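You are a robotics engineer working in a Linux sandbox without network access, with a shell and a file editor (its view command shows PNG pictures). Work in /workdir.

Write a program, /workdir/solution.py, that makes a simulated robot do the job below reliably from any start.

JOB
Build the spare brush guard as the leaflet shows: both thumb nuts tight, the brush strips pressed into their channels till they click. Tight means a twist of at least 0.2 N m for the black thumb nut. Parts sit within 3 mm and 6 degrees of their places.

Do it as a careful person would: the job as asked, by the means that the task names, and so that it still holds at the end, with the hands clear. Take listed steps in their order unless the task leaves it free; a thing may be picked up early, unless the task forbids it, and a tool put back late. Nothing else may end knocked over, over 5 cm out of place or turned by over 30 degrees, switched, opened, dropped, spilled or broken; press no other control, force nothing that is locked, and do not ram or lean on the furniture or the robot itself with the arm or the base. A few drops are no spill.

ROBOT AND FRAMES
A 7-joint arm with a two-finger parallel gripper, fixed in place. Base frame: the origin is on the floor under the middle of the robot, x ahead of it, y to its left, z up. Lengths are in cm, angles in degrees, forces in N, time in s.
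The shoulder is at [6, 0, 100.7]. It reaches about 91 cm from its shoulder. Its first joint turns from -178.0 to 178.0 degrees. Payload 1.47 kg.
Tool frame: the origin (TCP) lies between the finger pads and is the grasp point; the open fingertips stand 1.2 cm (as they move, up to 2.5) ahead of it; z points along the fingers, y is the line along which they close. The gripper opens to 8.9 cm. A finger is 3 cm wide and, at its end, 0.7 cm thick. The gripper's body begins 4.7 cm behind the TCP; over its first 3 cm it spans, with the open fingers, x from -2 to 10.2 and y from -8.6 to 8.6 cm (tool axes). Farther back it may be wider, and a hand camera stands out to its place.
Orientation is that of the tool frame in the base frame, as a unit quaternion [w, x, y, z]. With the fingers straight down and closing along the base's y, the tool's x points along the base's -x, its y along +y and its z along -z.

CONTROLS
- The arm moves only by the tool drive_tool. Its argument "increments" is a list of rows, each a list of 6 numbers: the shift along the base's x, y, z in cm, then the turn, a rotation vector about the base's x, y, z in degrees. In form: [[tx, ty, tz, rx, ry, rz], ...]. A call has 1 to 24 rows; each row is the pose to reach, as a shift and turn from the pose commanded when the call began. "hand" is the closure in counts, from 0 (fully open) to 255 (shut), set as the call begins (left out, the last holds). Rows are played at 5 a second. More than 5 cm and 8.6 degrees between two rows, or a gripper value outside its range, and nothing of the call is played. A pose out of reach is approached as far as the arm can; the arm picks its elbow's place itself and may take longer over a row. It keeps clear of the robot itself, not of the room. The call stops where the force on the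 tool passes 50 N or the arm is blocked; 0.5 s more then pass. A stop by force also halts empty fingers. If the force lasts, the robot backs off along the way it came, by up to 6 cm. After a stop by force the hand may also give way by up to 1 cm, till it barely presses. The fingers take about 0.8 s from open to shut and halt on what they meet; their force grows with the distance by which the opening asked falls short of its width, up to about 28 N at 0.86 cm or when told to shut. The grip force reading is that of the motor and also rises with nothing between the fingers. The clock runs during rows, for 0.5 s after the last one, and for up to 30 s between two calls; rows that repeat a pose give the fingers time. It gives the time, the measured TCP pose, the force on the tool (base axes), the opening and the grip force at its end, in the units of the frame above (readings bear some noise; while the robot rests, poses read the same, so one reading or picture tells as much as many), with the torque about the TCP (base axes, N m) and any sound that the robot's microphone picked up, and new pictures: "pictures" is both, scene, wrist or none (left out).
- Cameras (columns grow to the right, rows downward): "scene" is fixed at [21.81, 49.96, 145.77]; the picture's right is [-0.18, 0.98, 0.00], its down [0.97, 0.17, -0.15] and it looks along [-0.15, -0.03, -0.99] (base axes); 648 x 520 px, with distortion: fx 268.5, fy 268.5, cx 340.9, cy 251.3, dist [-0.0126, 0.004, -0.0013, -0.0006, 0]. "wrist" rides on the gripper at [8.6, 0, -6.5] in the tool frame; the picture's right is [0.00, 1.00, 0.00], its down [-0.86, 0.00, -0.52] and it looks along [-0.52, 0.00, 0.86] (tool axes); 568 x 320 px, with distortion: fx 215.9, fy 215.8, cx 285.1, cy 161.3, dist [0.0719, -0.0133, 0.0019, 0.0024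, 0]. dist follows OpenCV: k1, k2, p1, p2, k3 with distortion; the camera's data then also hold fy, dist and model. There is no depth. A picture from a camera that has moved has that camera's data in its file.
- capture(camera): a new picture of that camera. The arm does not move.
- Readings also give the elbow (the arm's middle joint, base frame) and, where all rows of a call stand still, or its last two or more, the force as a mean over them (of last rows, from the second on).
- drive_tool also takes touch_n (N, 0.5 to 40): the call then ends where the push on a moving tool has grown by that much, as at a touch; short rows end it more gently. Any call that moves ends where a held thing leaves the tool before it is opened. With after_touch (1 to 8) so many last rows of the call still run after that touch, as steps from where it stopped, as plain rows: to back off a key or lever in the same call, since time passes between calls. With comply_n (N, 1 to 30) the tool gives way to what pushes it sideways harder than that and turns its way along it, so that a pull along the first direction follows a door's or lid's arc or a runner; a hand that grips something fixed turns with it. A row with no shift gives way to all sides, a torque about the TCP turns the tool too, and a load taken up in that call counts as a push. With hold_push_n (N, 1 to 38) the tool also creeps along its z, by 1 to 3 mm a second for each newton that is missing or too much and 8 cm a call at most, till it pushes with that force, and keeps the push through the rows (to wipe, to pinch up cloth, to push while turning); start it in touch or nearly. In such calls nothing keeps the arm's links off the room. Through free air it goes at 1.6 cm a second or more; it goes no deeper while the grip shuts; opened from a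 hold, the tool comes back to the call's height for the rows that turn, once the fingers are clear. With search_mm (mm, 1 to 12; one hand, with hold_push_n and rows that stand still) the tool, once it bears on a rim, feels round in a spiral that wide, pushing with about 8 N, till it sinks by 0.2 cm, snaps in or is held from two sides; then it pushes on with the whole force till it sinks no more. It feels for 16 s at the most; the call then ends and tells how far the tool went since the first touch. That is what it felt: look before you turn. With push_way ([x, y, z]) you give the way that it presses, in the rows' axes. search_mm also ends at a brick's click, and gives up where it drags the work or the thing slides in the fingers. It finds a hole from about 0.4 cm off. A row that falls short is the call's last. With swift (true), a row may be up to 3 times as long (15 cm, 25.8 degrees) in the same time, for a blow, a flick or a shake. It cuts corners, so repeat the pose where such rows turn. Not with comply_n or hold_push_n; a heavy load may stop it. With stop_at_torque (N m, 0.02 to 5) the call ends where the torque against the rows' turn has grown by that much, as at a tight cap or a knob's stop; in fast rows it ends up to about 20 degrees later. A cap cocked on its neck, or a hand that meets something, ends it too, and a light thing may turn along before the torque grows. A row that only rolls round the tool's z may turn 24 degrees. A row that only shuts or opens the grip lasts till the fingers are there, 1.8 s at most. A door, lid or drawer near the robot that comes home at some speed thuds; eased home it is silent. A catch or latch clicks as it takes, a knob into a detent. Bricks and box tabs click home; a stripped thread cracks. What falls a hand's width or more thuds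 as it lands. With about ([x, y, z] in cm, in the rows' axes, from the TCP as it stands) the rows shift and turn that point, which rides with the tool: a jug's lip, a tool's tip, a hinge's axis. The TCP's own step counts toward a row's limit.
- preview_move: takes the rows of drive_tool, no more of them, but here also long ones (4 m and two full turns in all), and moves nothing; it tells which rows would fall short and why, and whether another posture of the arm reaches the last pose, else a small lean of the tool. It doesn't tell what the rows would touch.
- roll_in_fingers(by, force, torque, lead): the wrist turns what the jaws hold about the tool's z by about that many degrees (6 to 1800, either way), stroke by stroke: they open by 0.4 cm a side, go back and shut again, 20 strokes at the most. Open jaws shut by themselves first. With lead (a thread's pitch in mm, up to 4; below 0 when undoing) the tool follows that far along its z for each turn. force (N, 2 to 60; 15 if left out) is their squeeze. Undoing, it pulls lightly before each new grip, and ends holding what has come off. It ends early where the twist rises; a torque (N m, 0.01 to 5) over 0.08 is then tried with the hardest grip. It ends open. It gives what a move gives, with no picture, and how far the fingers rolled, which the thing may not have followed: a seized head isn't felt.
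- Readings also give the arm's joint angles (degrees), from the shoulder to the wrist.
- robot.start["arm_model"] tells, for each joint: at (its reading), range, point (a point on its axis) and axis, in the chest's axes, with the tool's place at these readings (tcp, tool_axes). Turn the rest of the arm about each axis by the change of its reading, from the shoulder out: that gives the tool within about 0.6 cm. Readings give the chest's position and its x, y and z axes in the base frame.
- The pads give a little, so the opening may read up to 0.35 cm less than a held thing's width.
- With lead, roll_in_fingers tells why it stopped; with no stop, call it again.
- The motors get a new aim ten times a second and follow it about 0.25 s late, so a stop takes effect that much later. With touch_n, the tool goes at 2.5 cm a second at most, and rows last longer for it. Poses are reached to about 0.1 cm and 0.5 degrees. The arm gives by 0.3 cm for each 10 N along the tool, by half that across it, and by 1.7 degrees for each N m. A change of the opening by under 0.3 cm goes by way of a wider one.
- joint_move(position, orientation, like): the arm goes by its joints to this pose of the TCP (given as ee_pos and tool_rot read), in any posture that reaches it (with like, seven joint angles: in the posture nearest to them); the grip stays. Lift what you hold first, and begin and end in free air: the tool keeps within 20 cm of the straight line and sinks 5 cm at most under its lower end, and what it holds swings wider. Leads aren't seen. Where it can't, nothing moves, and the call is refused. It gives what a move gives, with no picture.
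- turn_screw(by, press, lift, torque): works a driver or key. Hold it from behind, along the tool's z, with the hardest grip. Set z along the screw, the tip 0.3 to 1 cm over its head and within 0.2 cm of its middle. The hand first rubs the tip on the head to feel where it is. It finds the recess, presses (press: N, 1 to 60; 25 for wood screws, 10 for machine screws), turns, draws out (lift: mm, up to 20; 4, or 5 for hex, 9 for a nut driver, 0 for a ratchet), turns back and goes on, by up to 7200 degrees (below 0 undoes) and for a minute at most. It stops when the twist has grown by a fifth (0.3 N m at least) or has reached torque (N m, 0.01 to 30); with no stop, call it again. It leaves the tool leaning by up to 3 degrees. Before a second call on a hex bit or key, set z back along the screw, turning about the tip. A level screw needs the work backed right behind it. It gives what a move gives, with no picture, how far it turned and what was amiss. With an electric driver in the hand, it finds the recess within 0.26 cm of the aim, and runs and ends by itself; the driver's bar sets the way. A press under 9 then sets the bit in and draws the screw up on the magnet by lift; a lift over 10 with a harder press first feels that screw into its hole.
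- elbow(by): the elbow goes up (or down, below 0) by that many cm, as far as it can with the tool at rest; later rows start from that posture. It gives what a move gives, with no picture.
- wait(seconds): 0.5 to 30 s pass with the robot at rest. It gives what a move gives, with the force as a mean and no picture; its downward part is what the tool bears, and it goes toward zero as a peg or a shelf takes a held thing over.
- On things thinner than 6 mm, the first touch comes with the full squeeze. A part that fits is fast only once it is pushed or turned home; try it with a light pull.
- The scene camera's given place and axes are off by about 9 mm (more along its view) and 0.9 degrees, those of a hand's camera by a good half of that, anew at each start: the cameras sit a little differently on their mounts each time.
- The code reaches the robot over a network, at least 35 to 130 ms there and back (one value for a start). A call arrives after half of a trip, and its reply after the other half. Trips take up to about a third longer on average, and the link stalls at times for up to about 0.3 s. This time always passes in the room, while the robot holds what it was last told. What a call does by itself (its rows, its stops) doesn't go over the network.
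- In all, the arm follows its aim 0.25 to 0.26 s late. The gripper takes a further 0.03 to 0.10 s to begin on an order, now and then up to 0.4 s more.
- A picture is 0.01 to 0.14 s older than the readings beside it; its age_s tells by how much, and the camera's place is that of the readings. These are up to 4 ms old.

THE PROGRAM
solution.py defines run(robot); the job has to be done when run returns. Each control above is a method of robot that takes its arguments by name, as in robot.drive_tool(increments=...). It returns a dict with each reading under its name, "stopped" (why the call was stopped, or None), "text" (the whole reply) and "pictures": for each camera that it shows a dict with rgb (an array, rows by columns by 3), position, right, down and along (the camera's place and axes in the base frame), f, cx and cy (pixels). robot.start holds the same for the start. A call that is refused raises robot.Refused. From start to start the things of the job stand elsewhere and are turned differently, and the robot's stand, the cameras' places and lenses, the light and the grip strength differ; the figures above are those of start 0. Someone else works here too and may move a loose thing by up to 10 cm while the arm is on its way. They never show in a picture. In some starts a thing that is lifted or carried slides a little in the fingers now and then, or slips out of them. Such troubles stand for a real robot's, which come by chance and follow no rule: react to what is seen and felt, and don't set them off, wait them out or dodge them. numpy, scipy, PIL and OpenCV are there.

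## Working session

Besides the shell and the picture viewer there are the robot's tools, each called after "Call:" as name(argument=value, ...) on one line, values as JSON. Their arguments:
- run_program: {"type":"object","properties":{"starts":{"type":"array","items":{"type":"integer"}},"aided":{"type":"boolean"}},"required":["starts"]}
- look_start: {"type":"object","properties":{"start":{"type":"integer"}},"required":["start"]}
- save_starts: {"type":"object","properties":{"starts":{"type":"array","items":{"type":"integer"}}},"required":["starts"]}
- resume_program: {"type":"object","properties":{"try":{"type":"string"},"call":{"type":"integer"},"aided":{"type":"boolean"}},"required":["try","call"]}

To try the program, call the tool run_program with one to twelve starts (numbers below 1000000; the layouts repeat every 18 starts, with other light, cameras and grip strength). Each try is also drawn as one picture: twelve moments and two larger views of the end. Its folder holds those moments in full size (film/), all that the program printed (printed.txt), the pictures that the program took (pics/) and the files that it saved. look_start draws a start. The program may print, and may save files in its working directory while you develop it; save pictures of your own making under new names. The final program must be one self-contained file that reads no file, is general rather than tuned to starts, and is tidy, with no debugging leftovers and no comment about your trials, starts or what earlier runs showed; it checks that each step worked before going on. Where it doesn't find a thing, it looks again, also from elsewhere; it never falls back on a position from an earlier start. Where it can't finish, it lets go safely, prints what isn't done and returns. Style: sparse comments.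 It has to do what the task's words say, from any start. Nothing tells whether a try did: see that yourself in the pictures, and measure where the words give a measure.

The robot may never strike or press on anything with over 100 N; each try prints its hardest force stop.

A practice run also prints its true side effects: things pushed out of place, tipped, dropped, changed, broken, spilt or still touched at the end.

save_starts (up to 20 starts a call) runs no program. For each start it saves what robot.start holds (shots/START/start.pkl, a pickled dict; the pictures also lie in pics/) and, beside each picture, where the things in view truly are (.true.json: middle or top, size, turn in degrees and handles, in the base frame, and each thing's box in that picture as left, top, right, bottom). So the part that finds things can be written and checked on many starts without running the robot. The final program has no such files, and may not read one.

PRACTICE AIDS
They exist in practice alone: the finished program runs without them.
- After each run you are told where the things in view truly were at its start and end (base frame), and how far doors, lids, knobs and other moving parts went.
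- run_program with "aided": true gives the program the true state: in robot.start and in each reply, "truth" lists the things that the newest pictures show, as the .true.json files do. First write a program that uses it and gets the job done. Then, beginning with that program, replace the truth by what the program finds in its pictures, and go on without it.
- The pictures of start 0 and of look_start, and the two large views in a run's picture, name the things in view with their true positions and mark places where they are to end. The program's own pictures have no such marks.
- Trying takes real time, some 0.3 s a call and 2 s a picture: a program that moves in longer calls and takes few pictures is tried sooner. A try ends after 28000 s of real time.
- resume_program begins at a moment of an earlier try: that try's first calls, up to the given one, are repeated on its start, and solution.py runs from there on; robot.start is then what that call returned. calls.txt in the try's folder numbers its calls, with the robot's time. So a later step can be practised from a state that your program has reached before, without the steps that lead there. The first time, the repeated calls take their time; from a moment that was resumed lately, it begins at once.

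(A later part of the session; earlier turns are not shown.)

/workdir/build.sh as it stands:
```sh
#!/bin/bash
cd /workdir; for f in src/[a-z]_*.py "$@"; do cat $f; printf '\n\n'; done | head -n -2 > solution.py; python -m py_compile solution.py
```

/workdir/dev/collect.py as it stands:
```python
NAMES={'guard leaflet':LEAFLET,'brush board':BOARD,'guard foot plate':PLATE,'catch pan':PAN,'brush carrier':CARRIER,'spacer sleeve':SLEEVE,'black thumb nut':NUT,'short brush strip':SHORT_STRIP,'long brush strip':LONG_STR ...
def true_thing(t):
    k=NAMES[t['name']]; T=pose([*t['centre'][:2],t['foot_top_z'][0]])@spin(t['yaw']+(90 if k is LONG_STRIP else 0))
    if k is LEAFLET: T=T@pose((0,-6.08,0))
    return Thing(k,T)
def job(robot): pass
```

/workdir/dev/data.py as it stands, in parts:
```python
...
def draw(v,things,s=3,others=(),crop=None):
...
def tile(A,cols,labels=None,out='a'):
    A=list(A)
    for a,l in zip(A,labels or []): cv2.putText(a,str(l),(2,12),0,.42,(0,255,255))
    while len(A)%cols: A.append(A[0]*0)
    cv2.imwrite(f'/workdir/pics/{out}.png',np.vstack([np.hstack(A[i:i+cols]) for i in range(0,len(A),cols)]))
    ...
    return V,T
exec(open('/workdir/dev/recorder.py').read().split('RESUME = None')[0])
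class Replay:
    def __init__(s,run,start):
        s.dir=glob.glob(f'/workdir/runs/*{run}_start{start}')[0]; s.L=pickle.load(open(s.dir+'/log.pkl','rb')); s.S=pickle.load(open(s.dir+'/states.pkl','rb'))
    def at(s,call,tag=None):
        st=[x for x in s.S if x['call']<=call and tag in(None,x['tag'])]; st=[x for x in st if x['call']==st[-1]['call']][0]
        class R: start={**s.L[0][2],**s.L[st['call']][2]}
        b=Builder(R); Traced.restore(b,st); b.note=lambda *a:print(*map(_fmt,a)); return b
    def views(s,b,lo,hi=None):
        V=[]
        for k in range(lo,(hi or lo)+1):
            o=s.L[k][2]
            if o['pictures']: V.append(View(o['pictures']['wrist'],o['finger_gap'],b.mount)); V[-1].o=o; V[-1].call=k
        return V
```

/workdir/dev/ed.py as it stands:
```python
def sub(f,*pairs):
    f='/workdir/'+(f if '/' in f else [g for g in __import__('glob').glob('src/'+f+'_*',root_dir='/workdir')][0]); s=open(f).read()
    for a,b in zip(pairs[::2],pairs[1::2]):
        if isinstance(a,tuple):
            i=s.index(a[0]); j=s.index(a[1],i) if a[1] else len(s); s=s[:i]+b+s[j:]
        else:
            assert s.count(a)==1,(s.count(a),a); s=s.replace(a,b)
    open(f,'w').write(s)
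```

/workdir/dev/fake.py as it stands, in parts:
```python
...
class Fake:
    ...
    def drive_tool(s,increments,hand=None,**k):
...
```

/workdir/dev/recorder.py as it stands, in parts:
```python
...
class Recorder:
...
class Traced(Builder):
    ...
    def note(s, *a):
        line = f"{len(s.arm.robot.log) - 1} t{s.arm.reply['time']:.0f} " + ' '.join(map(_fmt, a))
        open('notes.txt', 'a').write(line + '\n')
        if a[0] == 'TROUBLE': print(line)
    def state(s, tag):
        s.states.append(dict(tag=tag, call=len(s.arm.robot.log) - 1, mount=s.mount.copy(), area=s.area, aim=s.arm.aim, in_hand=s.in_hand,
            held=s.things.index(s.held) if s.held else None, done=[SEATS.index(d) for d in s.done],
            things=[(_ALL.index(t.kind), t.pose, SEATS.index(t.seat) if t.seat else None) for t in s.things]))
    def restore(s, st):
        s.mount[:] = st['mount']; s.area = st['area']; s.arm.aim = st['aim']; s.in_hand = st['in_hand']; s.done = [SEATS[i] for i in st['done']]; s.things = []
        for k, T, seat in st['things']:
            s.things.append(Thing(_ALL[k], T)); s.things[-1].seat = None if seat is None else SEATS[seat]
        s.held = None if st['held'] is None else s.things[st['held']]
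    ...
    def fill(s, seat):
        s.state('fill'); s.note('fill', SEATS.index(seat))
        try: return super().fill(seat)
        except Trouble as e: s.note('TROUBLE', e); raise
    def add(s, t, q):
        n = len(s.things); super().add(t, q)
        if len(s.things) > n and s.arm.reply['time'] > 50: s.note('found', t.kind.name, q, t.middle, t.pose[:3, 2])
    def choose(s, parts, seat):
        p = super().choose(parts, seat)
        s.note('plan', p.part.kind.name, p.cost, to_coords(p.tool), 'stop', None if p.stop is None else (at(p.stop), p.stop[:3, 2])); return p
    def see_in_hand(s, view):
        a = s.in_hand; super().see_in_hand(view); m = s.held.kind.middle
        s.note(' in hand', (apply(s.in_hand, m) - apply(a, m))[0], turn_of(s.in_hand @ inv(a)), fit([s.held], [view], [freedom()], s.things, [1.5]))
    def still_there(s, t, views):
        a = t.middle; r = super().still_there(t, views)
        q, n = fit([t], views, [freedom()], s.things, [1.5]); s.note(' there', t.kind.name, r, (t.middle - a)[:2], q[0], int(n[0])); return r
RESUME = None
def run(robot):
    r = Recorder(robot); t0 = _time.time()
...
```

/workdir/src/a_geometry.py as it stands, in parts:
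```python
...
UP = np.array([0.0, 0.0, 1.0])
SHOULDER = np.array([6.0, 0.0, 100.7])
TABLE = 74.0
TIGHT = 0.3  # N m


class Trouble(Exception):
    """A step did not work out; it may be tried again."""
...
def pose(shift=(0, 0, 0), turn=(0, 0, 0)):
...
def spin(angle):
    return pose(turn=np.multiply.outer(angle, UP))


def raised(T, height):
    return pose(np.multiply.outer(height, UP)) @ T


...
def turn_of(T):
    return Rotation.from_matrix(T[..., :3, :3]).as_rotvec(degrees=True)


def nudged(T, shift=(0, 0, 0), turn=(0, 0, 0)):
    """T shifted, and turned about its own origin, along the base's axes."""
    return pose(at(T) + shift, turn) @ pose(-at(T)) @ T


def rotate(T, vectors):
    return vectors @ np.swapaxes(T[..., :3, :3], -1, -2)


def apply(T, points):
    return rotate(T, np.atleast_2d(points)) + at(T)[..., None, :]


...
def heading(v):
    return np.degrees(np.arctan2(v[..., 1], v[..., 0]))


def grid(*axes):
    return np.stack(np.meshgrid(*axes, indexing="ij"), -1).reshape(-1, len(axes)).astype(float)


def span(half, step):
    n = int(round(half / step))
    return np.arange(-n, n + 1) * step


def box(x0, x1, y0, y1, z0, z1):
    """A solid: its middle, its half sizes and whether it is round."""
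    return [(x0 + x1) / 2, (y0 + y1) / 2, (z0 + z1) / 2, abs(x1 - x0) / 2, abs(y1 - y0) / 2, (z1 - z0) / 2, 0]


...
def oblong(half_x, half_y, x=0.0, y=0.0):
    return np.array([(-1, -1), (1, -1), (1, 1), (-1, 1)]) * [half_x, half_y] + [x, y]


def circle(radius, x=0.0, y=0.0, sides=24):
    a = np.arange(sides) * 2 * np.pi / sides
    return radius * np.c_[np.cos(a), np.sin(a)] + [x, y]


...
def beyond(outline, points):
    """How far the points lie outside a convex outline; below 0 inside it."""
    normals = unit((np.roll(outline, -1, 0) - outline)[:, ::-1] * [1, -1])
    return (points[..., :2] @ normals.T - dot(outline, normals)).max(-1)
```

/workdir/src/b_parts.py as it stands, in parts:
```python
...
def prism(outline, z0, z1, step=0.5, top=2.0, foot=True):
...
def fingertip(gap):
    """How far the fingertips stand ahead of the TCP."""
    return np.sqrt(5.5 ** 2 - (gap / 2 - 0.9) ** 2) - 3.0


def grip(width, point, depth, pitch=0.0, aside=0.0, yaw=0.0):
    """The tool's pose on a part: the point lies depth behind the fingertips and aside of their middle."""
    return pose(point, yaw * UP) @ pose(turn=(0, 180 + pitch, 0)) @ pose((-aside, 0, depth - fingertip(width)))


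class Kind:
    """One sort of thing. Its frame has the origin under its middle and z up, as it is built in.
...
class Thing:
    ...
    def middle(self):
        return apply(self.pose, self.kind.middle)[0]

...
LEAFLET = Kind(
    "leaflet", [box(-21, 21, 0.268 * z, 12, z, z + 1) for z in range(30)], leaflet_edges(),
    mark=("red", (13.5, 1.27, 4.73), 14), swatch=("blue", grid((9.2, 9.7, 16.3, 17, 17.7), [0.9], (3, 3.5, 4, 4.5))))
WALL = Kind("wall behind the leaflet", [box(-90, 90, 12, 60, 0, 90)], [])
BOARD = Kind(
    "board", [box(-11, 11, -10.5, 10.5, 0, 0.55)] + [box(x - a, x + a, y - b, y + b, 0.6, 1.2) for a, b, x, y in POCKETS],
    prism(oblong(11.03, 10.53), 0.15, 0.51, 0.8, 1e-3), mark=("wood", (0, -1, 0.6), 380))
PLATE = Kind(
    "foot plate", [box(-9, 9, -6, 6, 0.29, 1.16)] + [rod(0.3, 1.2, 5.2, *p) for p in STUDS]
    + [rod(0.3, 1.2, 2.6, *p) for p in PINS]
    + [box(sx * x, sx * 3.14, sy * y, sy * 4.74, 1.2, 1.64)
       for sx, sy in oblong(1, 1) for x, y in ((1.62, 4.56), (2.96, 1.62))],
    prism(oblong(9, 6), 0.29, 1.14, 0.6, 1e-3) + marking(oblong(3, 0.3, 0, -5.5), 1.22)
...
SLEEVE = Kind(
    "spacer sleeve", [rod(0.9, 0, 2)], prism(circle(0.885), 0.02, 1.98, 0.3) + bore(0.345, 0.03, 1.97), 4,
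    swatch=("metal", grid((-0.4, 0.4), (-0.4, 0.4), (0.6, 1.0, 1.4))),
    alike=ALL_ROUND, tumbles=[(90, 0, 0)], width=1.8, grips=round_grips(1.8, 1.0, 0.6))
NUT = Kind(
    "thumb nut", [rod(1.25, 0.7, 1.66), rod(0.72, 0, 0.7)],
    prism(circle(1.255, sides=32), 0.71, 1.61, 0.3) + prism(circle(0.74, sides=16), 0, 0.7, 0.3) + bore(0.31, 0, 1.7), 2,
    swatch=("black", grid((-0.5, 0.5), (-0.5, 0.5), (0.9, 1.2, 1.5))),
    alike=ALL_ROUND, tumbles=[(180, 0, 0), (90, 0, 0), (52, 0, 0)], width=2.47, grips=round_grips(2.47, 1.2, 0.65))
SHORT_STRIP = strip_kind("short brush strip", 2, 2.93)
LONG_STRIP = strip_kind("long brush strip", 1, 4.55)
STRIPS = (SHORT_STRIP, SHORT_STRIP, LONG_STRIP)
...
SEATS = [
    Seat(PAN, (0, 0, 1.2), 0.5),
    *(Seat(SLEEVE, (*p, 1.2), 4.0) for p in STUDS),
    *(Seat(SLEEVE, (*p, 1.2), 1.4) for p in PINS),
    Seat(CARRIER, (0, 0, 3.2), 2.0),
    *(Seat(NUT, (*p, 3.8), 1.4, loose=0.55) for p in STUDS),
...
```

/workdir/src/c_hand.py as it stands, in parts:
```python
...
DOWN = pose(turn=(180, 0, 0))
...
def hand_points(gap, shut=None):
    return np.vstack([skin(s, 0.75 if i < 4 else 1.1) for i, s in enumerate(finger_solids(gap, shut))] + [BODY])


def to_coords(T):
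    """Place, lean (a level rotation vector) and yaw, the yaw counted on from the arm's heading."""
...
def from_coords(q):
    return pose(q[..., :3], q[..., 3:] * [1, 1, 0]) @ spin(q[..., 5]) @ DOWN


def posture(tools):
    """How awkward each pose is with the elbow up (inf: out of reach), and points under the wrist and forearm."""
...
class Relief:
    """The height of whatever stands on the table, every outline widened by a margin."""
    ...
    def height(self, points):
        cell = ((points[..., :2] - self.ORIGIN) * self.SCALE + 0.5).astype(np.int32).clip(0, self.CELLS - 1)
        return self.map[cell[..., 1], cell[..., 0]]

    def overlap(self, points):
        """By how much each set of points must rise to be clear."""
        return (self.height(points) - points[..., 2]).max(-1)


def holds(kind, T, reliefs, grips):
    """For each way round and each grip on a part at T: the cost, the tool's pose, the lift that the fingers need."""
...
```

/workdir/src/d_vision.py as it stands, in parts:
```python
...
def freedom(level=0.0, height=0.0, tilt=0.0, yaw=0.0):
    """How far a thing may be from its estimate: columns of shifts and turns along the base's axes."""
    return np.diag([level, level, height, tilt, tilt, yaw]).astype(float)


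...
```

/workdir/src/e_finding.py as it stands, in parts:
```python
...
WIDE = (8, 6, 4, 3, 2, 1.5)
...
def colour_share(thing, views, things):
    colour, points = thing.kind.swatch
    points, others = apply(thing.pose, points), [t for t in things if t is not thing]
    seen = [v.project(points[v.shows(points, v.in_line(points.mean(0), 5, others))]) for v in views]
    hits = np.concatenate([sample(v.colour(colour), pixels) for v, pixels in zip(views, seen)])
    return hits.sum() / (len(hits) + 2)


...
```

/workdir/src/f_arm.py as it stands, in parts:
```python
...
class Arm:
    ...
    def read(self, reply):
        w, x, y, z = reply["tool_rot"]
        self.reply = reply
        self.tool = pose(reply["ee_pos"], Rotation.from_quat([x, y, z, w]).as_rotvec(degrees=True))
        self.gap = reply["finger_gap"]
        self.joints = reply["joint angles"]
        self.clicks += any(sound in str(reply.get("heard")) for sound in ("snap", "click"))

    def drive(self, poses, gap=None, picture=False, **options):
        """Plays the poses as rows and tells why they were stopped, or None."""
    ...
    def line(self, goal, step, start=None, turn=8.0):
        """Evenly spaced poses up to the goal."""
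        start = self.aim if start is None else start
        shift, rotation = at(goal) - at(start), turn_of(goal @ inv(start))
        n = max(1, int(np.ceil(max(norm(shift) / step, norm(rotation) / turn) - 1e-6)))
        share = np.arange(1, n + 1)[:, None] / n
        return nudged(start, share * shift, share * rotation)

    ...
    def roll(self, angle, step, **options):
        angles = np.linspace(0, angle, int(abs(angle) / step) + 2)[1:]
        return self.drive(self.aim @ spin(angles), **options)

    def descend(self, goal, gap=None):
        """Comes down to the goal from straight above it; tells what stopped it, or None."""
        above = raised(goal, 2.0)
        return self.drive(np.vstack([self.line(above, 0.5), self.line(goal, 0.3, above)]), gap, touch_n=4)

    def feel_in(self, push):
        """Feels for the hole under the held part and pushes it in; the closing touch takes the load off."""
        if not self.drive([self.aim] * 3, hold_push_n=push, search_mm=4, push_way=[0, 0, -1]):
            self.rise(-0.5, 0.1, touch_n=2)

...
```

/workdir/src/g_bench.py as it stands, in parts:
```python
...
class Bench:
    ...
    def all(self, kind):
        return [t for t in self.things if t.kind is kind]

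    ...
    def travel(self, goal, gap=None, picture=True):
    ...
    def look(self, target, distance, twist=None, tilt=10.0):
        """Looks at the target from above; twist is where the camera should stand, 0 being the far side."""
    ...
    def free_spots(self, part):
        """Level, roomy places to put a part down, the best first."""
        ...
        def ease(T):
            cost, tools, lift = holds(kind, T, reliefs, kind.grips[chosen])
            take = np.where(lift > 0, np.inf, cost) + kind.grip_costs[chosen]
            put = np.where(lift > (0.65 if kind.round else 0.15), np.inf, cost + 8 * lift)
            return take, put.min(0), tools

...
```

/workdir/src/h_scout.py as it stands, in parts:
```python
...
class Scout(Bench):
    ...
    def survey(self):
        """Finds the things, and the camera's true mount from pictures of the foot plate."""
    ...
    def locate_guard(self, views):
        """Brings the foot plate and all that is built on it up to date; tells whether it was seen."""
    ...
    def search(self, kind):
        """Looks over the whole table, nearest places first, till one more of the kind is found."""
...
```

```bash
cd /workdir/dev && python - <<'E'
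from ed import sub
sub('b',('def grip(width','class Kind'),'''def grip(cost, width, point, depth, pitch=0.0, aside=0.0, turn=(0, 0, 0)):
    """A way to hold a part: the point lies depth behind the fingertips and aside of their middle."""
    return cost, width, pose(point, turn) @ pose(turn=(0, 180 + pitch, 0)) @ pose((-aside, 0, depth - fingertip(width)))


''',
('''            self.grip_costs = ''','''

class Thing'''),'''            self.grip_costs, self.widths, self.grips = map(np.array, zip(*grips))
''',
'tumbles=(), width=0.0, grips=()):','tumbles=(), grips=()):',
'self.name, self.number, self.width, self.swatch = name, number, width, swatch','self.name, self.number, self.swatch, self.loose = name, number, swatch, bool(grips)',
'''        self.seat = None
''','''        self.seat, self.turned = None, 0.0
''',
('def round_grips','def leaflet_edges'),'''def round_grips(width, length, height, depths):
    upright = [grip(abs(pitch) / 8 + 8 * (depths[0] - depth) ** 2 + 5 * abs(aside),
                    width, (0, 0, height), depth - abs(pitch) / 60, pitch, aside)
               for pitch, depth, aside in grid((0, -10, 10, -20, 20), depths, (0, -0.9, 0.9))]
    slanted = [grip(8 - 8 * depth + 2 * abs(aside), width, (0, 0, height), depth, side * pitch, aside)
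               for pitch, side, aside, depth in grid(range(30, 151, 15), (-1, 1), (-0.8, 0, 0.8), (0, 0.2, 0.45))]
    by_ends = [grip(12 - 8 * depth + 2 * abs(aside), length, (0, 0, length / 2), depth, 0, aside, (90, 0, 0))
               for aside, depth in grid((-1.1, 0, 1.1), (-0.1, 0.5))]
    return upright + slanted + by_ends


def wall_grips(width, point, depth, yaws, cost=0.0):
    return [grip(cost + abs(pitch) / 3, width, point, depth - abs(pitch) / 40, pitch, turn=yaw * UP)
            for yaw in yaws for pitch in (0, -12, 12)]


def strip_grips(half):
    """By the sides; and, to raise a fallen strip, with the fingers' corners from foot to tips or by the ends."""
    grips = wall_grips(1.0, (0, 0, 2), 0.9, [0]) + wall_grips(1.0, (0, 0, 3.5), 0.9, [0], 6)
    for side, pitch in grid((-1, 1), (30, 45, 60)):
        grips.append(grip(12, 1.0, (0, 0, 2.5), 0, side * pitch))
        grips += [grip(12, 6.55, (0, 0, 3.28), 0.22, side * pitch, 1.25 * side, (way, 0, 0)) for way in (-90, 90)]
        if half < 3.5:
            grips.append(grip(12, 2 * half, (0, 0, 2.5), 0.22, side * pitch, -1.25 * side, (0, 0, 90)))
    return grips


def strip_kind(name, number, half):
    bristles = np.array(prism(oblong(half - 0.08, 0.42), 2.0, 6.5, 0.5, 1e-3))
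    bristles[:, :2] *= 1 + np.outer(bristles[:, 2] - 2, (0.022 / half, 0.073))
    return Kind(
        name, [box(-half, half, -0.5, 0.5, 0, 2), box(0.06 - half, half - 0.06, -0.44, 0.44, 2, 6.55)], bristles,
        number, ("bristle", (0, 0, 4.3), 7 * half), ("bristle", grid(span(half - 0.6, 0.4), [0], (3.2, 4, 5, 5.8))),
        alike=(0, 180), tumbles=[(90, 0, 0), (0, 90, 0)], grips=strip_grips(half))


''',
'alike=(0, 180), width=5.6, grips','alike=(0, 180), grips',
'150), width=1.7,','150),',
'width=1.8, grips=round_grips(1.8, 1.0, 0.6))','grips=round_grips(1.8, 2.0, 1.0, (0.6, 0.25, -0.3)))',
'width=2.47, grips=round_grips(2.47, 1.2, 0.65))','grips=round_grips(KNURL, 1.68, 1.2, (0.65, 0.3)))',
'ALL_ROUND = ','KNURL = 2.47\nALL_ROUND = ')
sub('c','def holds(kind, T, reliefs, grips):','def holds(kind, T, reliefs, grips, widths):',
'''    points = hand_points(kind.width + 1.0, kind.width)
''','''    points = {width: hand_points(width + 1.0, width) for width in set(widths)}
''','apply(tools[i], points)','apply(tools[i], points[widths[i % len(widths)]])')
sub('d','"bristle": (38, 10, 0.38, 1, 0.1, 0.6)','"bristle": (40, 12, 0.35, 1, 0.07, 0.62)')
sub('e','''        coloured = colour_share(thing, views, things)
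        share = min(share, 1.3 * coloured) if thing.kind.round else min(share + 0.25, coloured)
''','''        share = min(share, 1.3 * colour_share(thing, views, things))
''')
sub('g','"cost part tool grip stop"','"cost part tool grip width stop"',
'self.held, self.in_hand = None, None','self.held, self.in_hand, self.width = None, None, 0.0',
('''        relief = self.relief(margin)
''','''            length = norm(b'''),'''        options, direct = [], 1.1 * norm((b - a)[:3] * [1, 1, 1.5]) + 12
        reliefs = {penalty: self.relief(share * margin) for penalty, share in ((0, 1), (12, 0.5), (30, 0.15))}
        for (penalty, relief), bulge in itertools.product(reliefs.items(), DETOURS):
            if any(cost < direct + penalty for cost, _ in options):
                break
''',
'''            options.append((cost, path))
            if cost < 1.1 * norm((b - a)[:3] * [1, 1, 1.5]) + 12:
                break
''','''            options.append((cost + penalty, path))
''',
'\n\nclass Bench:','DETOURS = np.vstack([(0, 0), circle(6, sides=8), circle(13, sides=8)])\n\n\nclass Bench:',
'''        lift = self.relief(0.8).overlap(apply(arm.aim, points)) + 0.5
        if gap and abs(gap - arm.gap) > 0.2 and lift > 0:
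            arm.drive(arm.line(raised(arm.aim, lift), 2.0))
''','''        lift = self.relief(0.5).overlap(apply(arm.aim, points)) + 0.5
        if gap and abs(gap - arm.gap) > 0.2 and lift > 0:
            arm.rise(min(lift, 12), 2.0)
''',
'holds(kind, T, reliefs, kind.grips[chosen])','holds(kind, T, reliefs, grips, widths)',
'''        chosen = kind.grip_costs < (np.inf if thorough else 4)
''','''        chosen = kind.grip_costs < (np.inf if thorough else 4)
        grips, widths = kind.grips[chosen], kind.widths[chosen]
''',
'kind.rests[:3 if kind.round else 1]','kind.rests[:3]',
'kind.grips[chosen][best[1]], stops','grips[best[1]], widths[best[1]], stops',
'tips = (0, -7, 7) if kind in STRIPS and thorough else (0,)','tips = (0, -7, 7) if kind in STRIPS and thorough and part.pose[2, 2] > 0.99 else (0,)')
sub('h','thing.kind.width else','thing.kind.loose else','if t.kind.width):','if t.kind.loose):','(t.kind.width or','(t.kind.loose or',
'''    def rescan(self''','''    def find_guard(self, views):
        """As locate_guard, but looks from higher up where these pictures do not show it."""
        place = at(self.all(PLATE)[0].pose)
        if not (self.locate_guard(views) or self.locate_guard([self.look(place, 32, twist) for twist in (None, 0)])):
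            raise Trouble("the foot plate is not where it was")

    def rescan(self''',
'''        for reaches in ((3, 2, 1.5, 1.5), WIDE):
            tries.append((likeness(thing, views, self.things, leeway, reaches), thing.pose))
''','''        for reaches, doubt in (((3, 2, 1.5, 1.5), 0), (WIDE, 0.03)):
            tries.append((likeness(thing, views, self.things, leeway, reaches) - doubt, thing.pose))
''')
sub('f','''            self.read(self.robot.drive_tool(increments=np.round(rows, 4).tolist(), **options))
''','''            try:
                self.read(self.robot.drive_tool(increments=np.round(rows, 4).tolist(), **options))
            except self.robot.Refused as refusal:
                raise Trouble(f"a move was refused: {refusal}") from refusal
''')
E
cat > ../src/i_builder.py <<'E'
# ---------------------------------------------------------------- handling parts

class Handler(Scout):
    def goal(self, seat):
        return raised(self.all(PLATE)[0].pose @ seat.pose, seat.loose)

    def choose(self, parts, seat):
        for thorough in (False, True):
            plan = min((self.plan(part, self.goal(seat), thorough) for part in parts), key=lambda p: p.cost)
            if plan.cost < 9:
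                break
        if not np.isfinite(plan.cost):
            raise Trouble(f"there is no way to grip the {seat.kind.name}")
        return plan

    def holding(self):
        return -0.4 < self.arm.gap - self.width < 0.35

    def check_grip(self):
        if not self.holding():
            raise Trouble(f"the {self.held.kind.name} is not in the fingers")

    def pick(self, plan, seat):
        arm, part = self.arm, plan.part
        for _ in range(3):
            before, opening = part.pose, min(plan.width + 2.5, 8.9)
            rise = np.clip(self.relief(0.3).overlap(apply(plan.tool, hand_points(opening, 0))) + 1.5, 4, 12)
            if not self.still_there(part, [self.travel(raised(plan.tool, rise), opening)]):
                raise Trouble(f"the {part.kind.name} is not where it was")
            if abs(apply(part.pose, part.kind.hull) - apply(before, part.kind.hull)).max() < 0.3:
                break
            plan = self.choose([part], seat)
        else:
            raise Trouble(f"the {part.kind.name} does not lie still")
        tool = part.pose @ inv(before) @ plan.tool
        if arm.descend(tool, plan.width + 1.0):
            arm.rise(2.0)
            raise Trouble(f"the fingers met something beside the {part.kind.name}")
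        arm.drive(arm.aim, 0)
        self.held, self.width = part, plan.width
        self.in_hand = pose(at(inv(arm.tool) @ tool) * [1, 0, 1]) @ inv(plan.grip)
        self.check_grip()
        arm.rise(1.2, 0.6)
        self.check_grip()
        return plan

    def see_in_hand(self, view):
        """Measures how the held part has slid or swung between the pads; a strip, seen end on, does not show that."""
        self.check_grip()
        part, (x, y, z) = self.held, view.tool[:3, :3].T
        part.pose = view.tool @ self.in_hand
        lever = at(part.pose) - at(view.tool) - z * (fingertip(self.width) - 0.5)
        loose = 0.0 if part.kind.round else 1.0
        shifts = [np.r_[way, 0, 0, 0] for way in (0.03 * x, 0.05 * y, 0.3 * UP)]
        turns = [np.r_[np.cross(np.radians(way), lever), way] for way in (2 * loose * x, 2 * y, loose * z)]
        leeway = np.transpose(shifts + turns)
        if part.kind not in STRIPS and likeness(part, [view], self.things, leeway, (6, 4, 3, 2, 1.5)) > 0.5:
            self.in_hand = inv(view.tool) @ part.pose
        part.pose = view.tool @ self.in_hand

    def tool_for(self, *targets):
        """The easiest target for the held part, the tool's pose there, and how far above it the fingers have to stop."""
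        reliefs = self.reliefs(self.held)
        ways = [holds(self.held.kind, T, reliefs, inv(self.in_hand)[None], [self.width]) for T in targets]
        cost, tools, lift = (np.concatenate(a)[:, 0] for a in zip(*ways))
        cost = cost + np.where(lift > 0.9, np.inf, 8 * lift) + norm(turn_of(tools @ inv(self.arm.aim)), axis=1) / 60
        best = cost.argmin()
        if not np.isfinite(cost[best]):
            raise Trouble(f"there is no room to put the {self.held.kind.name} down")
        return tools[best] @ self.in_hand, tools[best], lift[best]

    def let_go(self, T, seat=None):
        part, self.held = self.held, None
        part.pose, part.seat = T, seat
        self.arm.drive(self.arm.aim, max(self.width, self.arm.gap) + 1.0)
        self.arm.rise(np.ptp(part.heights) + 1.2)

    def put_down(self, *targets):
        slack = 3.0 if self.held.kind in STRIPS else 1.2
        target, tool, lift = self.tool_for(*targets)
        self.see_in_hand(self.travel(raised(tool, lift + slack)))
        target, tool, lift = self.tool_for(target)
        self.travel(raised(tool, lift + slack), picture=False)
        self.arm.rise(-slack - 0.1, 0.15, touch_n=2.5)
        self.let_go(target)

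    def set_aside(self):
        """Puts the held part on a free spot, the right way up if the grip allows."""
        part = self.held
        part.pose = self.arm.tool @ self.in_hand
        spots = [pose(spot) @ spin(yaw) for spot in self.free_spots(part) for yaw in range(0, 360, 45)]
        for rest in part.kind.rests:
            try:
                target = self.tool_for(*(spots @ rest))[0]
            except Trouble:
                continue
            return self.put_down(target)
        raise Trouble(f"there is no room to put the {part.kind.name} down")

    def line_up(self, seat):
        """Brings the held part over its seat; gives the tool's pose for the seat and the lift that the fingers need."""
        target, tool, _ = self.tool_for(self.goal(seat))
        way_round = inv(self.goal(seat)) @ target
        for _ in range(4):
            view = self.travel(raised(tool, seat.entry - seat.loose + 1.3))
            self.see_in_hand(view)
            self.find_guard([view])
            before, tool = tool, self.goal(seat) @ way_round @ inv(self.in_hand)
            if (norm(at(tool) - at(before)) < 0.6 and norm(turn_of(tool @ inv(before))) < 4
                    and norm(at(self.arm.tool) - at(view.tool)) < 1):
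                points = hand_points(self.width + 1.0, self.width)
                return tool, np.clip(self.relief(0.15).overlap(apply(tool, points)) + 0.1, 0, 1)
            target, tool, _ = self.tool_for(self.goal(seat))
            way_round = inv(self.goal(seat)) @ target
        raise Trouble(f"the {seat.kind.name} could not be lined up")

    def press(self, height):
        """Goes down to this height as far as light pushes take the tool; tells by how much it falls short."""
        arm, before = self.arm, np.inf
        while 0.15 < (short := at(arm.tool)[2] - height) < before - 0.12:
            before = short
            arm.rise(-short - 0.15, 0.15, touch_n=3.5)
            self.check_grip()
        return short

    def insert(self, seat):
        """Tells whether the held part went home: a strip by its click, the others by their depth."""
        arm = self.arm
        tool, lift = self.line_up(seat)
        above, bottom, clicks = arm.aim, at(tool)[2] + lift, arm.clicks
        arm.drive(arm.line(raised(tool, max(seat.entry - seat.loose, lift) + 0.4), 0.3), touch_n=3)
        short = self.press(bottom)
        if seat.kind in STRIPS:
            for push in (25, 36):
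                if arm.clicks > clicks or not arm.feel_in(push):
                    break
            home = arm.clicks > clicks
        else:
            if short > 0.25:
                arm.feel_in(8)
                short = self.press(bottom)
            home = short < 0.3
        if not home:
            self.check_grip()
            arm.rise(at(above)[2] - at(arm.tool)[2], 0.4, touch_n=15)
        return home

    def room_to_turn(self, nut):
        """The tool's pose on the nut where the longest free stroke begins, and the angle of that stroke."""
        centre = at(self.goal(nut.seat)) + UP * (1.05 - nut.seat.loose + fingertip(KNURL))
        tools = pose(centre) @ spin(heading(centre - SHOULDER) + span(140, 5)) @ DOWN
        strain, limbs = posture(tools)
        points = hand_points(KNURL + 0.9, KNURL)
        clear = np.isfinite(strain) & (self.relief(0.1, nut).overlap(apply(tools, points)) < 0)
        for high in (limbs, apply(tools, points[points[:, 2] < 0])):
            clear &= self.relief(0.6, nut).overlap(high) < 0
        free = np.flatnonzero(clear)
        stroke = max(np.split(free, np.flatnonzero(np.diff(free) > 1) + 1), key=len)
        if len(stroke) < 6:
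            raise Trouble("there is no room to turn the thumb nut")
        return tools[stroke[-1]], 5.0 * np.ptp(stroke)

    def stroke(self, nut, start, sweep):
        """Grips the nut, turns it, lets go and turns back; tells whether the twist stopped it at the thread's end."""
        arm = self.arm
        arm.drive(start, 0)
        if abs(arm.gap - KNURL) > 0.35:
            arm.drive(start, KNURL + 0.9)
            raise Trouble("the thumb nut is not between the fingers")
        # The twist that ends a stroke has a margin, which is given up if the pads slip before it is reached.
        twist = TIGHT + (0.06 if nut.turned < THREAD + 450 else 0.02)
        stopped = arm.roll(sweep, 23 if nut.turned + sweep < THREAD - 200 else 12, stop_at_torque=twist)
        turned = (heading((inv(start) @ arm.aim)[:3, 0]) + 30) % 360 - 30
        nut.turned += turned
        arm.drive(arm.aim, KNURL + 0.9)
        if arm.roll(-turned, 23) or (stopped and "torque" not in stopped):
            raise Trouble("the hand met something while it turned the thumb nut")
        return bool(stopped) and nut.turned > THREAD - 450

    def tighten(self, nut):
        """Turns the nut down; tells whether it has twice stood the full twist."""
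        stops = 0
        for _ in range(4):
            start, sweep = self.room_to_turn(nut)
            before = at(self.goal(nut.seat))
            self.find_guard([self.travel(raised(start, 3.5), KNURL + 0.9)])
            start = nudged(start, at(self.goal(nut.seat)) - before)
            if norm(at(raised(start, 3.5)) - at(self.arm.tool)) > 0.8:
                continue
            try:
                if self.arm.descend(start):
                    raise Trouble("the fingers met something beside the thumb nut")
                for _ in range(int(np.ceil(1350 / sweep))):
                    stops += self.stroke(nut, start, sweep)
                    if stops == 2:
                        return True
            finally:
                self.arm.rise(3.5)
        return False
E
cat > ../src/j_job.py <<'E'
# ---------------------------------------------------------------- the job

class Builder(Handler):
    def __init__(self, robot):
        super().__init__(robot)
        self.done, self.doubts = [], []

    def sits(self, part):
        """Measures from two sides, and in doubt from two more, whether the part sits in its place."""
        views = []
        for ways in (((-50, 25), (50, 25)), ((110, 30), (0, -10))):
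            views += [self.look(at(self.goal(part.seat)) + UP, 20, *way) for way in ways]
            self.find_guard(views)
            part.pose = wanted = self.all(PLATE)[0].pose @ part.seat.pose
            score = likeness(part, views, self.things, freedom(0.2, 0.3, 2, 0 if part.kind.round else 2), (5, 3, 2, 1.5))
            off = part.middle - apply(wanted, part.kind.middle)[0]
            turned = norm(turn_of(part.pose @ inv(wanted)))
            part.pose = wanted
            if score > 0.45 and max(norm(off[:2]), abs(off[2])) < 0.3 and turned < 6:
                return True
        return False

    def finish(self, part):
        seat, fast = part.seat, part.kind in STRIPS
        if part.kind is NUT:
            fast = self.tighten(part)
        if not self.sits(part):
            if not fast:
                part.seat, part.turned = None, 0.0
                raise Trouble(f"the {part.kind.name} does not sit in its place")
            self.doubts.append(f"a {part.kind.name} is fast, but was not seen to sit in its place")
        elif part.kind is NUT and not fast:
            self.doubts.append("a thumb nut is turned down, but the pads slipped before it was felt to be tight")
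        self.done.append(seat)

    def fill(self, seat):
        """Takes the next step toward filling the seat."""
        part = next((t for t in self.things if t.seat is seat), self.held)
        loose = [t for t in self.all(seat.kind) if not t.seat]
        if self.held:
            if any(self.insert(seat) for _ in range(1 if part.kind in STRIPS else 2)):
                return self.let_go(self.goal(seat), seat)
            self.set_aside()
            if part.kind in STRIPS:
                self.things.remove(part)
            raise Trouble(f"the {part.kind.name} did not go home")
        if part:
            self.finish(part)
        elif loose:
            plan = self.pick(self.choose(loose, seat), seat)
            if plan.stop is not None:
                self.put_down(plan.stop)
        else:
            self.search(seat.kind)

    def recover(self, regrip):
        part = self.held
        if part and not self.holding():
            self.let_go(self.arm.tool @ self.in_hand)
            self.things.remove(part)
        elif part and regrip:
            self.set_aside()
        self.rescan(at(self.arm.tool))

    def build(self):
        self.survey()
        for seat in SEATS:
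            failures, upset = 0, False
            while seat not in self.done:
                try:
                    if upset:
                        self.recover(regrip=failures % 2 == 0)
                    upset = False
                    self.fill(seat)
                except Trouble:
                    failures, upset = failures + 1, not upset or bool(self.held)
                    if failures > PATIENCE:
                        raise

    def leave(self):
        """Puts down what is held and takes the hand clear of everything."""
        try:
            if self.held and self.holding():
                self.set_aside()
        except Trouble:
            self.arm.rise(TABLE - at(self.arm.tool)[2], 0.4, touch_n=3)
        if self.held:
            self.let_go(self.arm.tool @ self.in_hand)
        self.arm.rise(max(1.0, TABLE + 24 - at(self.arm.tool)[2]), 2.0)


def run(robot):
    builder = Builder(robot)
    try:
        builder.build()
    except Trouble as trouble:
        left = [seat.kind.name for seat in SEATS if seat not in builder.done]
        print(f"Stopped, because {trouble}. Not done: {', '.join(left)}.")
    builder.leave()
    for doubt in builder.doubts:
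        print(f"Not sure: {doubt}.")
    if len(builder.done) == len(SEATS) and not builder.doubts:
        print("The brush guard is built.")
E
python - <<'E'
from ed import sub
sub('a','TIGHT = 0.3  # N m\n','TIGHT = 0.2  # N m\nTHREAD = 2200  # how far a thumb nut turns from where it takes the thread till it is tight\nPATIENCE = 8  # setbacks allowed for each part\n')
sub('dev/recorder.py',"aim=s.arm.aim, in_hand=s.in_hand,","aim=s.arm.aim, in_hand=s.in_hand, width=s.width,",
"s.in_hand = st['in_hand'];","s.in_hand = st['in_hand']; s.width = st.get('width', 0);",
"if a[0] == 'TROUBLE': print(line)","if a[0] == 'TROUBLE': print(line.replace('TROUBLE the ', '').replace('arm was stopped on its way: stopped in', '')[:70])",
"except Trouble as e: s.note('TROUBLE', e); raise\n","""except Trouble as e: s.note('TROUBLE', e); raise
    def recover(s, regrip):
        try: return super().recover(regrip)
        except Trouble as e: s.note('TROUBLE', '(recover)', e); raise
    def sits(s, part):
        global likeness
        orig = likeness
        def spy(t, *a):
            m, T = t.middle, t.pose; q = orig(t, *a)
            if t is part and a[2][2, 2]: s.note('inspect', t.kind.name, q, t.middle - m, norm(turn_of(t.pose @ inv(T))))
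            return q
        likeness = spy
        try: return super().sits(part)
        finally: likeness = orig
""",
("RESUME = None",None),'''RESUME = None
_run = run
def run(robot):
    global Builder
    r = Recorder(robot); t0 = _time.time()
    if RESUME: r.start = {**RESUME['start'], **r.start}
    b = Traced(r); Builder = lambda robot: b
    if RESUME: b.restore(RESUME); b.survey = lambda: None
    try: _run(r)
    finally:
        _pk.dump(r.log, open('log.pkl', 'wb')); _pk.dump(b.states, open('states.pkl', 'wb'))
        print('real', round(_time.time() - t0), 'cpu', round(_time.process_time()))
''')
E
cd .. && ./build.sh dev/recorder.py && grep -n "kind.width\|NUT.width" src/*; cd dev; cat > t13.py <<'E'
from data import *
import time
R=Replay(17,0); b=R.at(200)
def show(p): print(p.part.kind.name,round(p.cost,1),to_coords(p.tool),p.width,None if p.stop is None else (at(p.stop),p.stop[:3,2]),round(time.time()-t0,1))
def chain(part,seat):
    global t0
    for _ in range(4):
        t0=time.time(); p=b.choose([part],seat); show(p)
        if p.stop is None: break
        part.pose=p.stop
chain([t for t in b.all(SLEEVE) if not t.seat][0],SEATS[4])
R=Replay(17,9); b=R.at(413)
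for kind,seat in ((LONG_STRIP,8),(SHORT_STRIP,9)):
  for yaw in (0,100,220):
    s=b.all(kind)[0]; o=s.pose; s.pose=pose((38,35,74))@spin(yaw)@kind.rests[1]; chain(s,SEATS[seat]); s.pose=o; print()
E
python t13.py
```

```text
src/g_bench.py:141:        grips, widths = kind.grips[chosen], kind.widths[chosen]Traceback (most recent call last):
  File "/workdir/dev/t13.py", line 11, in <module>
    chain([t for t in b.all(SLEEVE) if not t.seat][0],SEATS[4])
    ~~~~~^^^^^^^^^^^^^^^^^^^^^^^^^^^^^^^^^^^^^^^^^^^^^^^^^^^^^^
  File "/workdir/dev/t13.py", line 8, in chain
    t0=time.time(); p=b.choose([part],seat); show(p)
                      ~~~~~~~~^^^^^^^^^^^^^
  File "/workdir/src/i_builder.py", line 13, in choose
    raise Trouble(f"there is no way to grip the {seat.kind.name}")
data.Trouble: there is no way to grip the spacer sleeve
```

```bash
cd /workdir/dev; python - <<'E'
from data import *
R=Replay(17,0); b=R.at(200)
s=[t for t in b.all(SLEEVE) if not t.seat][0]; L=b.all(LEAFLET)[0]; B=b.all(BOARD)[0]
print(s.middle,s.pose[:3,2],apply(inv(L.pose),s.middle),rotate(inv(L.pose),s.pose[:3,2]),apply(inv(B.pose),s.middle))
for c in (68,105,115,163,186,200):
    V=R.views(b,c-7,c); print(c,{(*t['centre'],t['yaw'],t['tilt']) for v in V for t in v.o['truth'] if 'sleeve' in t['name'] and t['centre'][2]<76})
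V=R.views(b,157,163)+R.views(b,62,68); T=[t for t in b.things if t.kind is not WALL]
tile([draw(v,[s]+T,3,T,(500,400)) for v in V],3)
E
```

```text
[51.82 40.02 74.9 ] [-0.76  0.65  0.  ] [[11.79 -2.44  0.9 ]] [-1.   -0.06  0.  ] [[-8.5 13.9  0.9]]
68 {(32.4, 33.6, 74.9, -167.0, 90), (55.4, 9.8, 75.0, 133.0, 0), (63.1, 31.5, 75.0, -137.0, 0), (62.2, 27.9, 74.9, 139.0, 90)}
105 {(32.4, 33.6, 74.9, -167.0, 90), (62.2, 27.9, 74.9, 139.0, 90), (51.9, 39.2, 74.9, -43.0, 90)}
115 {(32.4, 33.6, 74.9, -167.0, 90), (62.2, 27.9, 74.9, 139.0, 90), (51.9, 39.2, 74.9, -43.0, 90)}
163 {(46.4, 13.5, 75.5, 17.0, 90), (51.9, 39.2, 74.9, -43.0, 90)}
186 {(51.9, 39.2, 74.9, -43.0, 90)}
200 {(51.9, 39.2, 74.9, -43.0, 90)}
```

View /workdir/pics/a.png

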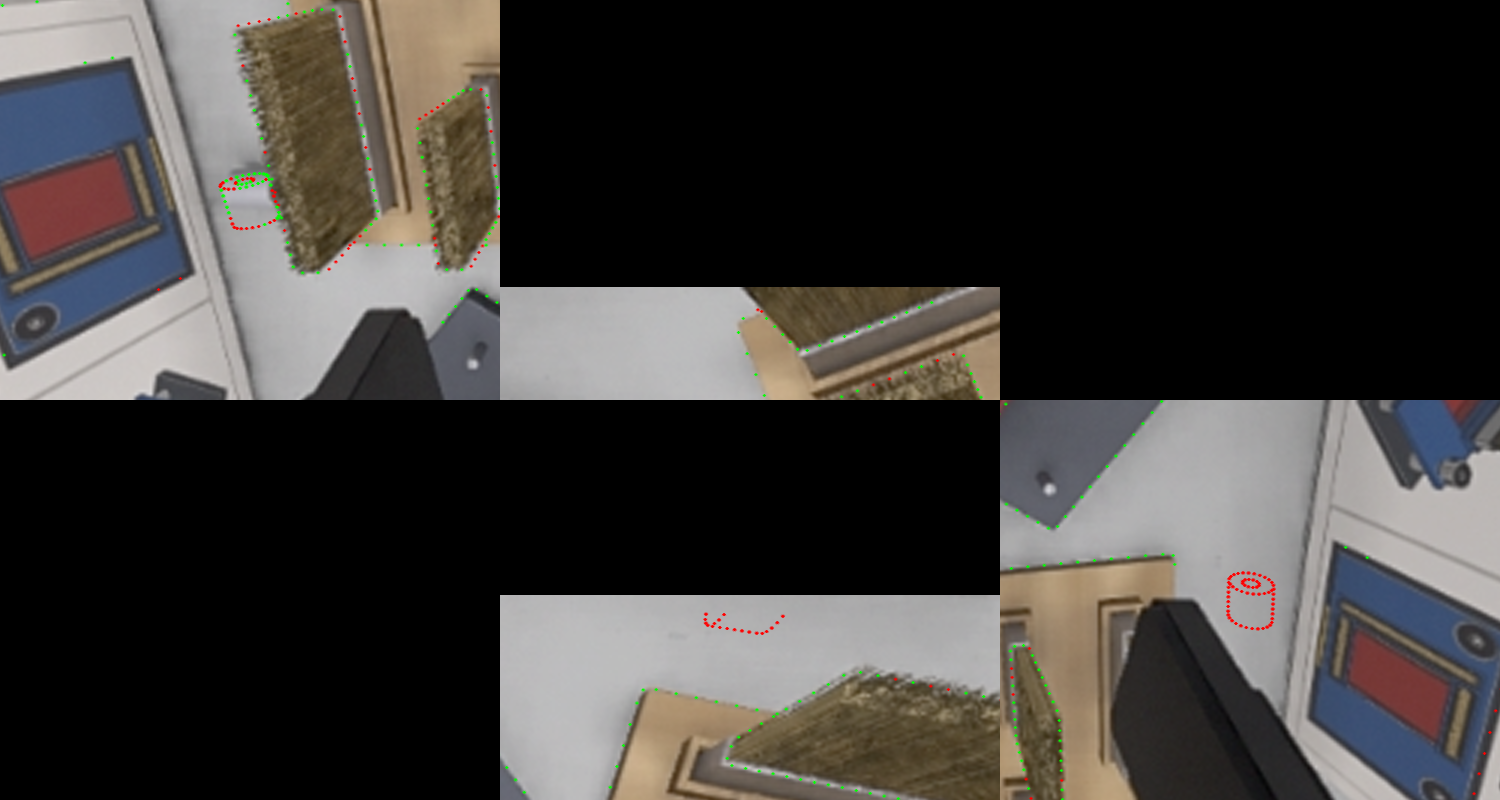

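```bash
cd /workdir/dev; python - <<'E'
from ed import sub
sub('g',('        tips = (0, -7, 7)','        stops, onward = '),'''        skews = [(0, part.pose)] + (skewed(part) if thorough else [])
        takes, _, tools = zip(*(ease(T) for _, T in skews))
        take, tools = np.vstack([t + cost for t, (cost, _) in zip(takes, skews)]), np.vstack(tools)
''',
'\n\nclass Bench:','''

def skewed(part):
    """Poses into which the closing fingers can tip or turn a part, each with its cost."""
    upright = abs(part.pose[2, 2]) > 0.99
    if part.kind in STRIPS and upright:
        return [(3.5, part.pose @ pose(turn=(angle, 0, 0))) for angle in (-7, 7)]
    if part.kind.round and not upright:
        return [(25, pose(part.middle, angle * UP) @ pose(-part.middle) @ part.pose) for angle in (-12, 12)]
    return []


class Bench:''',
'''        for (penalty, relief), bulge in''','''        nooks = self.relief(3), Relief(self.all(LEAFLET), 7)
        for (penalty, relief), bulge in''',
('''                lowest = apply(from''','''            options.append'''),
'''                # A load is kept low, and away from the table's edge and from nooks where a fall would lose it.
                load = apply(from_coords(path[1:]) @ self.in_hand, self.held.kind.middle)[:, 0]
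                cost += steps @ (np.maximum(load[:, 2] - TABLE - 3, 0) / 3 + np.maximum(beyond(self.area, load) + 3, 0)
                                 + np.minimum(nooks[0].height(load) - TABLE, 6) / 4 + 4 * (nooks[1].height(load) > TABLE))
''')
E
sed -i 's/^chain(\[t for t in b.all(SLEEVE) if not t.seat\]\[0\],SEATS\[4\])/s=[t for t in b.all(SLEEVE) if not t.seat][0]; s.pose=nudged(s.pose,(.08,-.8,0)); chain(s,SEATS[4])/' t13.py; python t13.py
```

```text
spacer sleeve 77.1 [  51.37   38.25   77.5     0.     -0.   -118.59] 2.0 (array([10.94, 51.94, 74.9 ]), array([ 0.99, -0.11,  0.  ])) 2.9
spacer sleeve 16.4 [ 10.35  52.01  76.74  -6.82 -59.61  -6.53] 1.8 None 1.3Traceback (most recent call last):
  File "/workdir/dev/t13.py", line 15, in <module>
    s=b.all(kind)[0]; o=s.pose; s.pose=pose((38,35,74))@spin(yaw)@kind.rests[1]; chain(s,SEATS[seat]); s.pose=o; print()
                                                                                 ~~~~~^^^^^^^^^^^^^^^
  File "/workdir/dev/t13.py", line 8, in chain
    t0=time.time(); p=b.choose([part],seat); show(p)
                      ~~~~~~~~^^^^^^^^^^^^^
  File "/workdir/src/i_builder.py", line 13, in choose
    raise Trouble(f"there is no way to grip the {seat.kind.name}")
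data.Trouble: there is no way to grip the long brush strip
```

```bash
cd /workdir/dev; python - <<'E'
from data import *
rel=[Relief([],m) for m in (.15,.45,.9,1.6)]
for k in (LONG_STRIP,SHORT_STRIP):
  print(k.widths)
  for r in k.rests:
    best=np.full(len(k.grips),99.)
    for yaw in range(0,360,60):
        c,t,l=holds(k,pose((40,35,74))@spin(yaw)@r,rel,k.grips,k.widths); best=np.minimum(best,np.where(np.isfinite(c),l,99).min(0))
    print(best)
E
```

```text
[1.   1.   1.   1.   1.   1.   1.   6.55 6.55 1.   6.55 6.55 1.   6.55 6.55 1.   6.55 6.55 1.   6.55 6.55 1.   6.55 6.55]
[ 0.    0.    0.    0.    0.    0.    0.   99.   99.    0.06 99.   99.    3.31 99.   99.    0.   99.   99.    0.   99.   99.    0.   99.   99.  ]
[99.   99.   99.   99.   99.   99.   99.    1.22  1.22 99.    3.47  3.47 99.    6.77  6.77 99.    1.22  1.22 99.    1.75  1.75 99.    2.14  2.14]
[99.   99.   99.   99.   99.   99.    0.    0.    0.    0.    0.    0.    0.    0.    0.    1.26  0.55  0.55  0.    0.    0.    0.    0.    0.  ]
[1.   1.   1.   1.   1.   1.   1.   6.55 6.55 5.86 1.   6.55 6.55 5.86 1.   6.55 6.55 5.86 1.   6.55 6.55 5.86 1.   6.55 6.55 5.86 1.   6.55 6.55 5.86]
[ 0.    0.    0.    0.    0.    0.    0.   99.   99.    0.    0.06 99.   99.    0.    3.31 99.   99.    2.52  0.   99.   99.    0.    0.   99.   99.    0.    0.   99.
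 99.    0.  ]
[99.   99.   99.   99.   99.   99.   99.    1.22  1.22  2.14 99.    3.47  3.47  1.75 99.    6.77  6.77  1.22 99.    1.22  1.22  6.69 99.    1.75  1.75  3.37 99.    2.14
  2.14  1.22]
[99.   99.   99.   99.   99.   99.    0.    0.    0.   99.    0.    0.    0.   99.    0.    0.    0.   99.    2.88  2.17  2.17 99.    0.    0.    0.   99.    0.    0.
  0.   99.  ]
```

```bash
cd /workdir/dev; python - <<'E'
from ed import sub
sub('b','side * pitch, 1.25 * side, (way','side * pitch, -1.25 * side, (way','side * pitch, -1.25 * side, (0, 0, 90)','side * pitch, 1.25 * side, (0, 0, 90)')
sub('g','axis=1) / 15 +','axis=1) / 7 +')
E
python t13.py
```

```text
spacer sleeve 77.7 [  51.37   38.25   77.5     0.     -0.   -118.59] 2.0 (array([45.54, 17.75, 75.45]), array([ 0.39, -0.92,  0.  ])) 3.0
spacer sleeve 16.9 [ 46.55  15.36  77.29  55.29  23.3  112.85] 1.8 None 1.2
long brush strip 48.7 [ 37.65  34.99  76.61  -0.   -45.     0.  ] 6.55 (array([21.76, 46.17, 78.55]), array([0.32, 0.95, 0.  ])) 0.2
long brush strip 18.1 [ 22.97  49.71  80.7  -28.39   9.69  71.15] 1.0 None 0.1

long brush strip 47.8 [ 37.94  35.34  76.61 -44.32  -7.81 -80.  ] 6.55 (array([24.98, 46.8 , 78.55]), array([-0.66,  0.75,  0.  ])) 0.2
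long brush strip 15.8 [ 22.17  50.01  80.31 -33.88 -29.61 131.15] 1.0 None 0.1

long brush strip 50.2 [ 37.32  34.44  76.45  38.57 -45.96  40.  ] 6.55 (array([24.98, 46.8 , 78.55]), array([-0.66,  0.75,  0.  ])) 0.2
long brush strip 15.8 [ 22.17  50.01  80.31 -33.88 -29.61 131.15] 1.0 None 0.1

short brush strip 33.2 [38.   34.76 76.53 60.    0.   90.  ] 5.86 (array([36.82, 36.27, 74.  ]), array([0., 0., 1.])) 0.2
short brush strip 0.2 [36.82 36.27 77.59 -0.    0.   49.64] 1.0 None 0.0

short brush strip 48.3 [ 38.16  34.13  76.45  59.09  10.42 100.  ] 6.55 (array([38.94, 38.77, 76.93]), array([-0.65, -0.76,  0.  ])) 0.2
short brush strip 16.8 [ 36.52  35.91  79.08  22.86 -19.43  49.64] 1.0 None 0.1

short brush strip 35.5 [ 38.59  34.3   76.76 -22.98 -19.28 130.  ] 5.86 (array([36.82, 36.27, 74.  ]), array([0., 0., 1.])) 0.2
short brush strip 0.3 [ 36.82  36.27  77.59  -0.    -0.   109.64] 1.0 None 0.0
```

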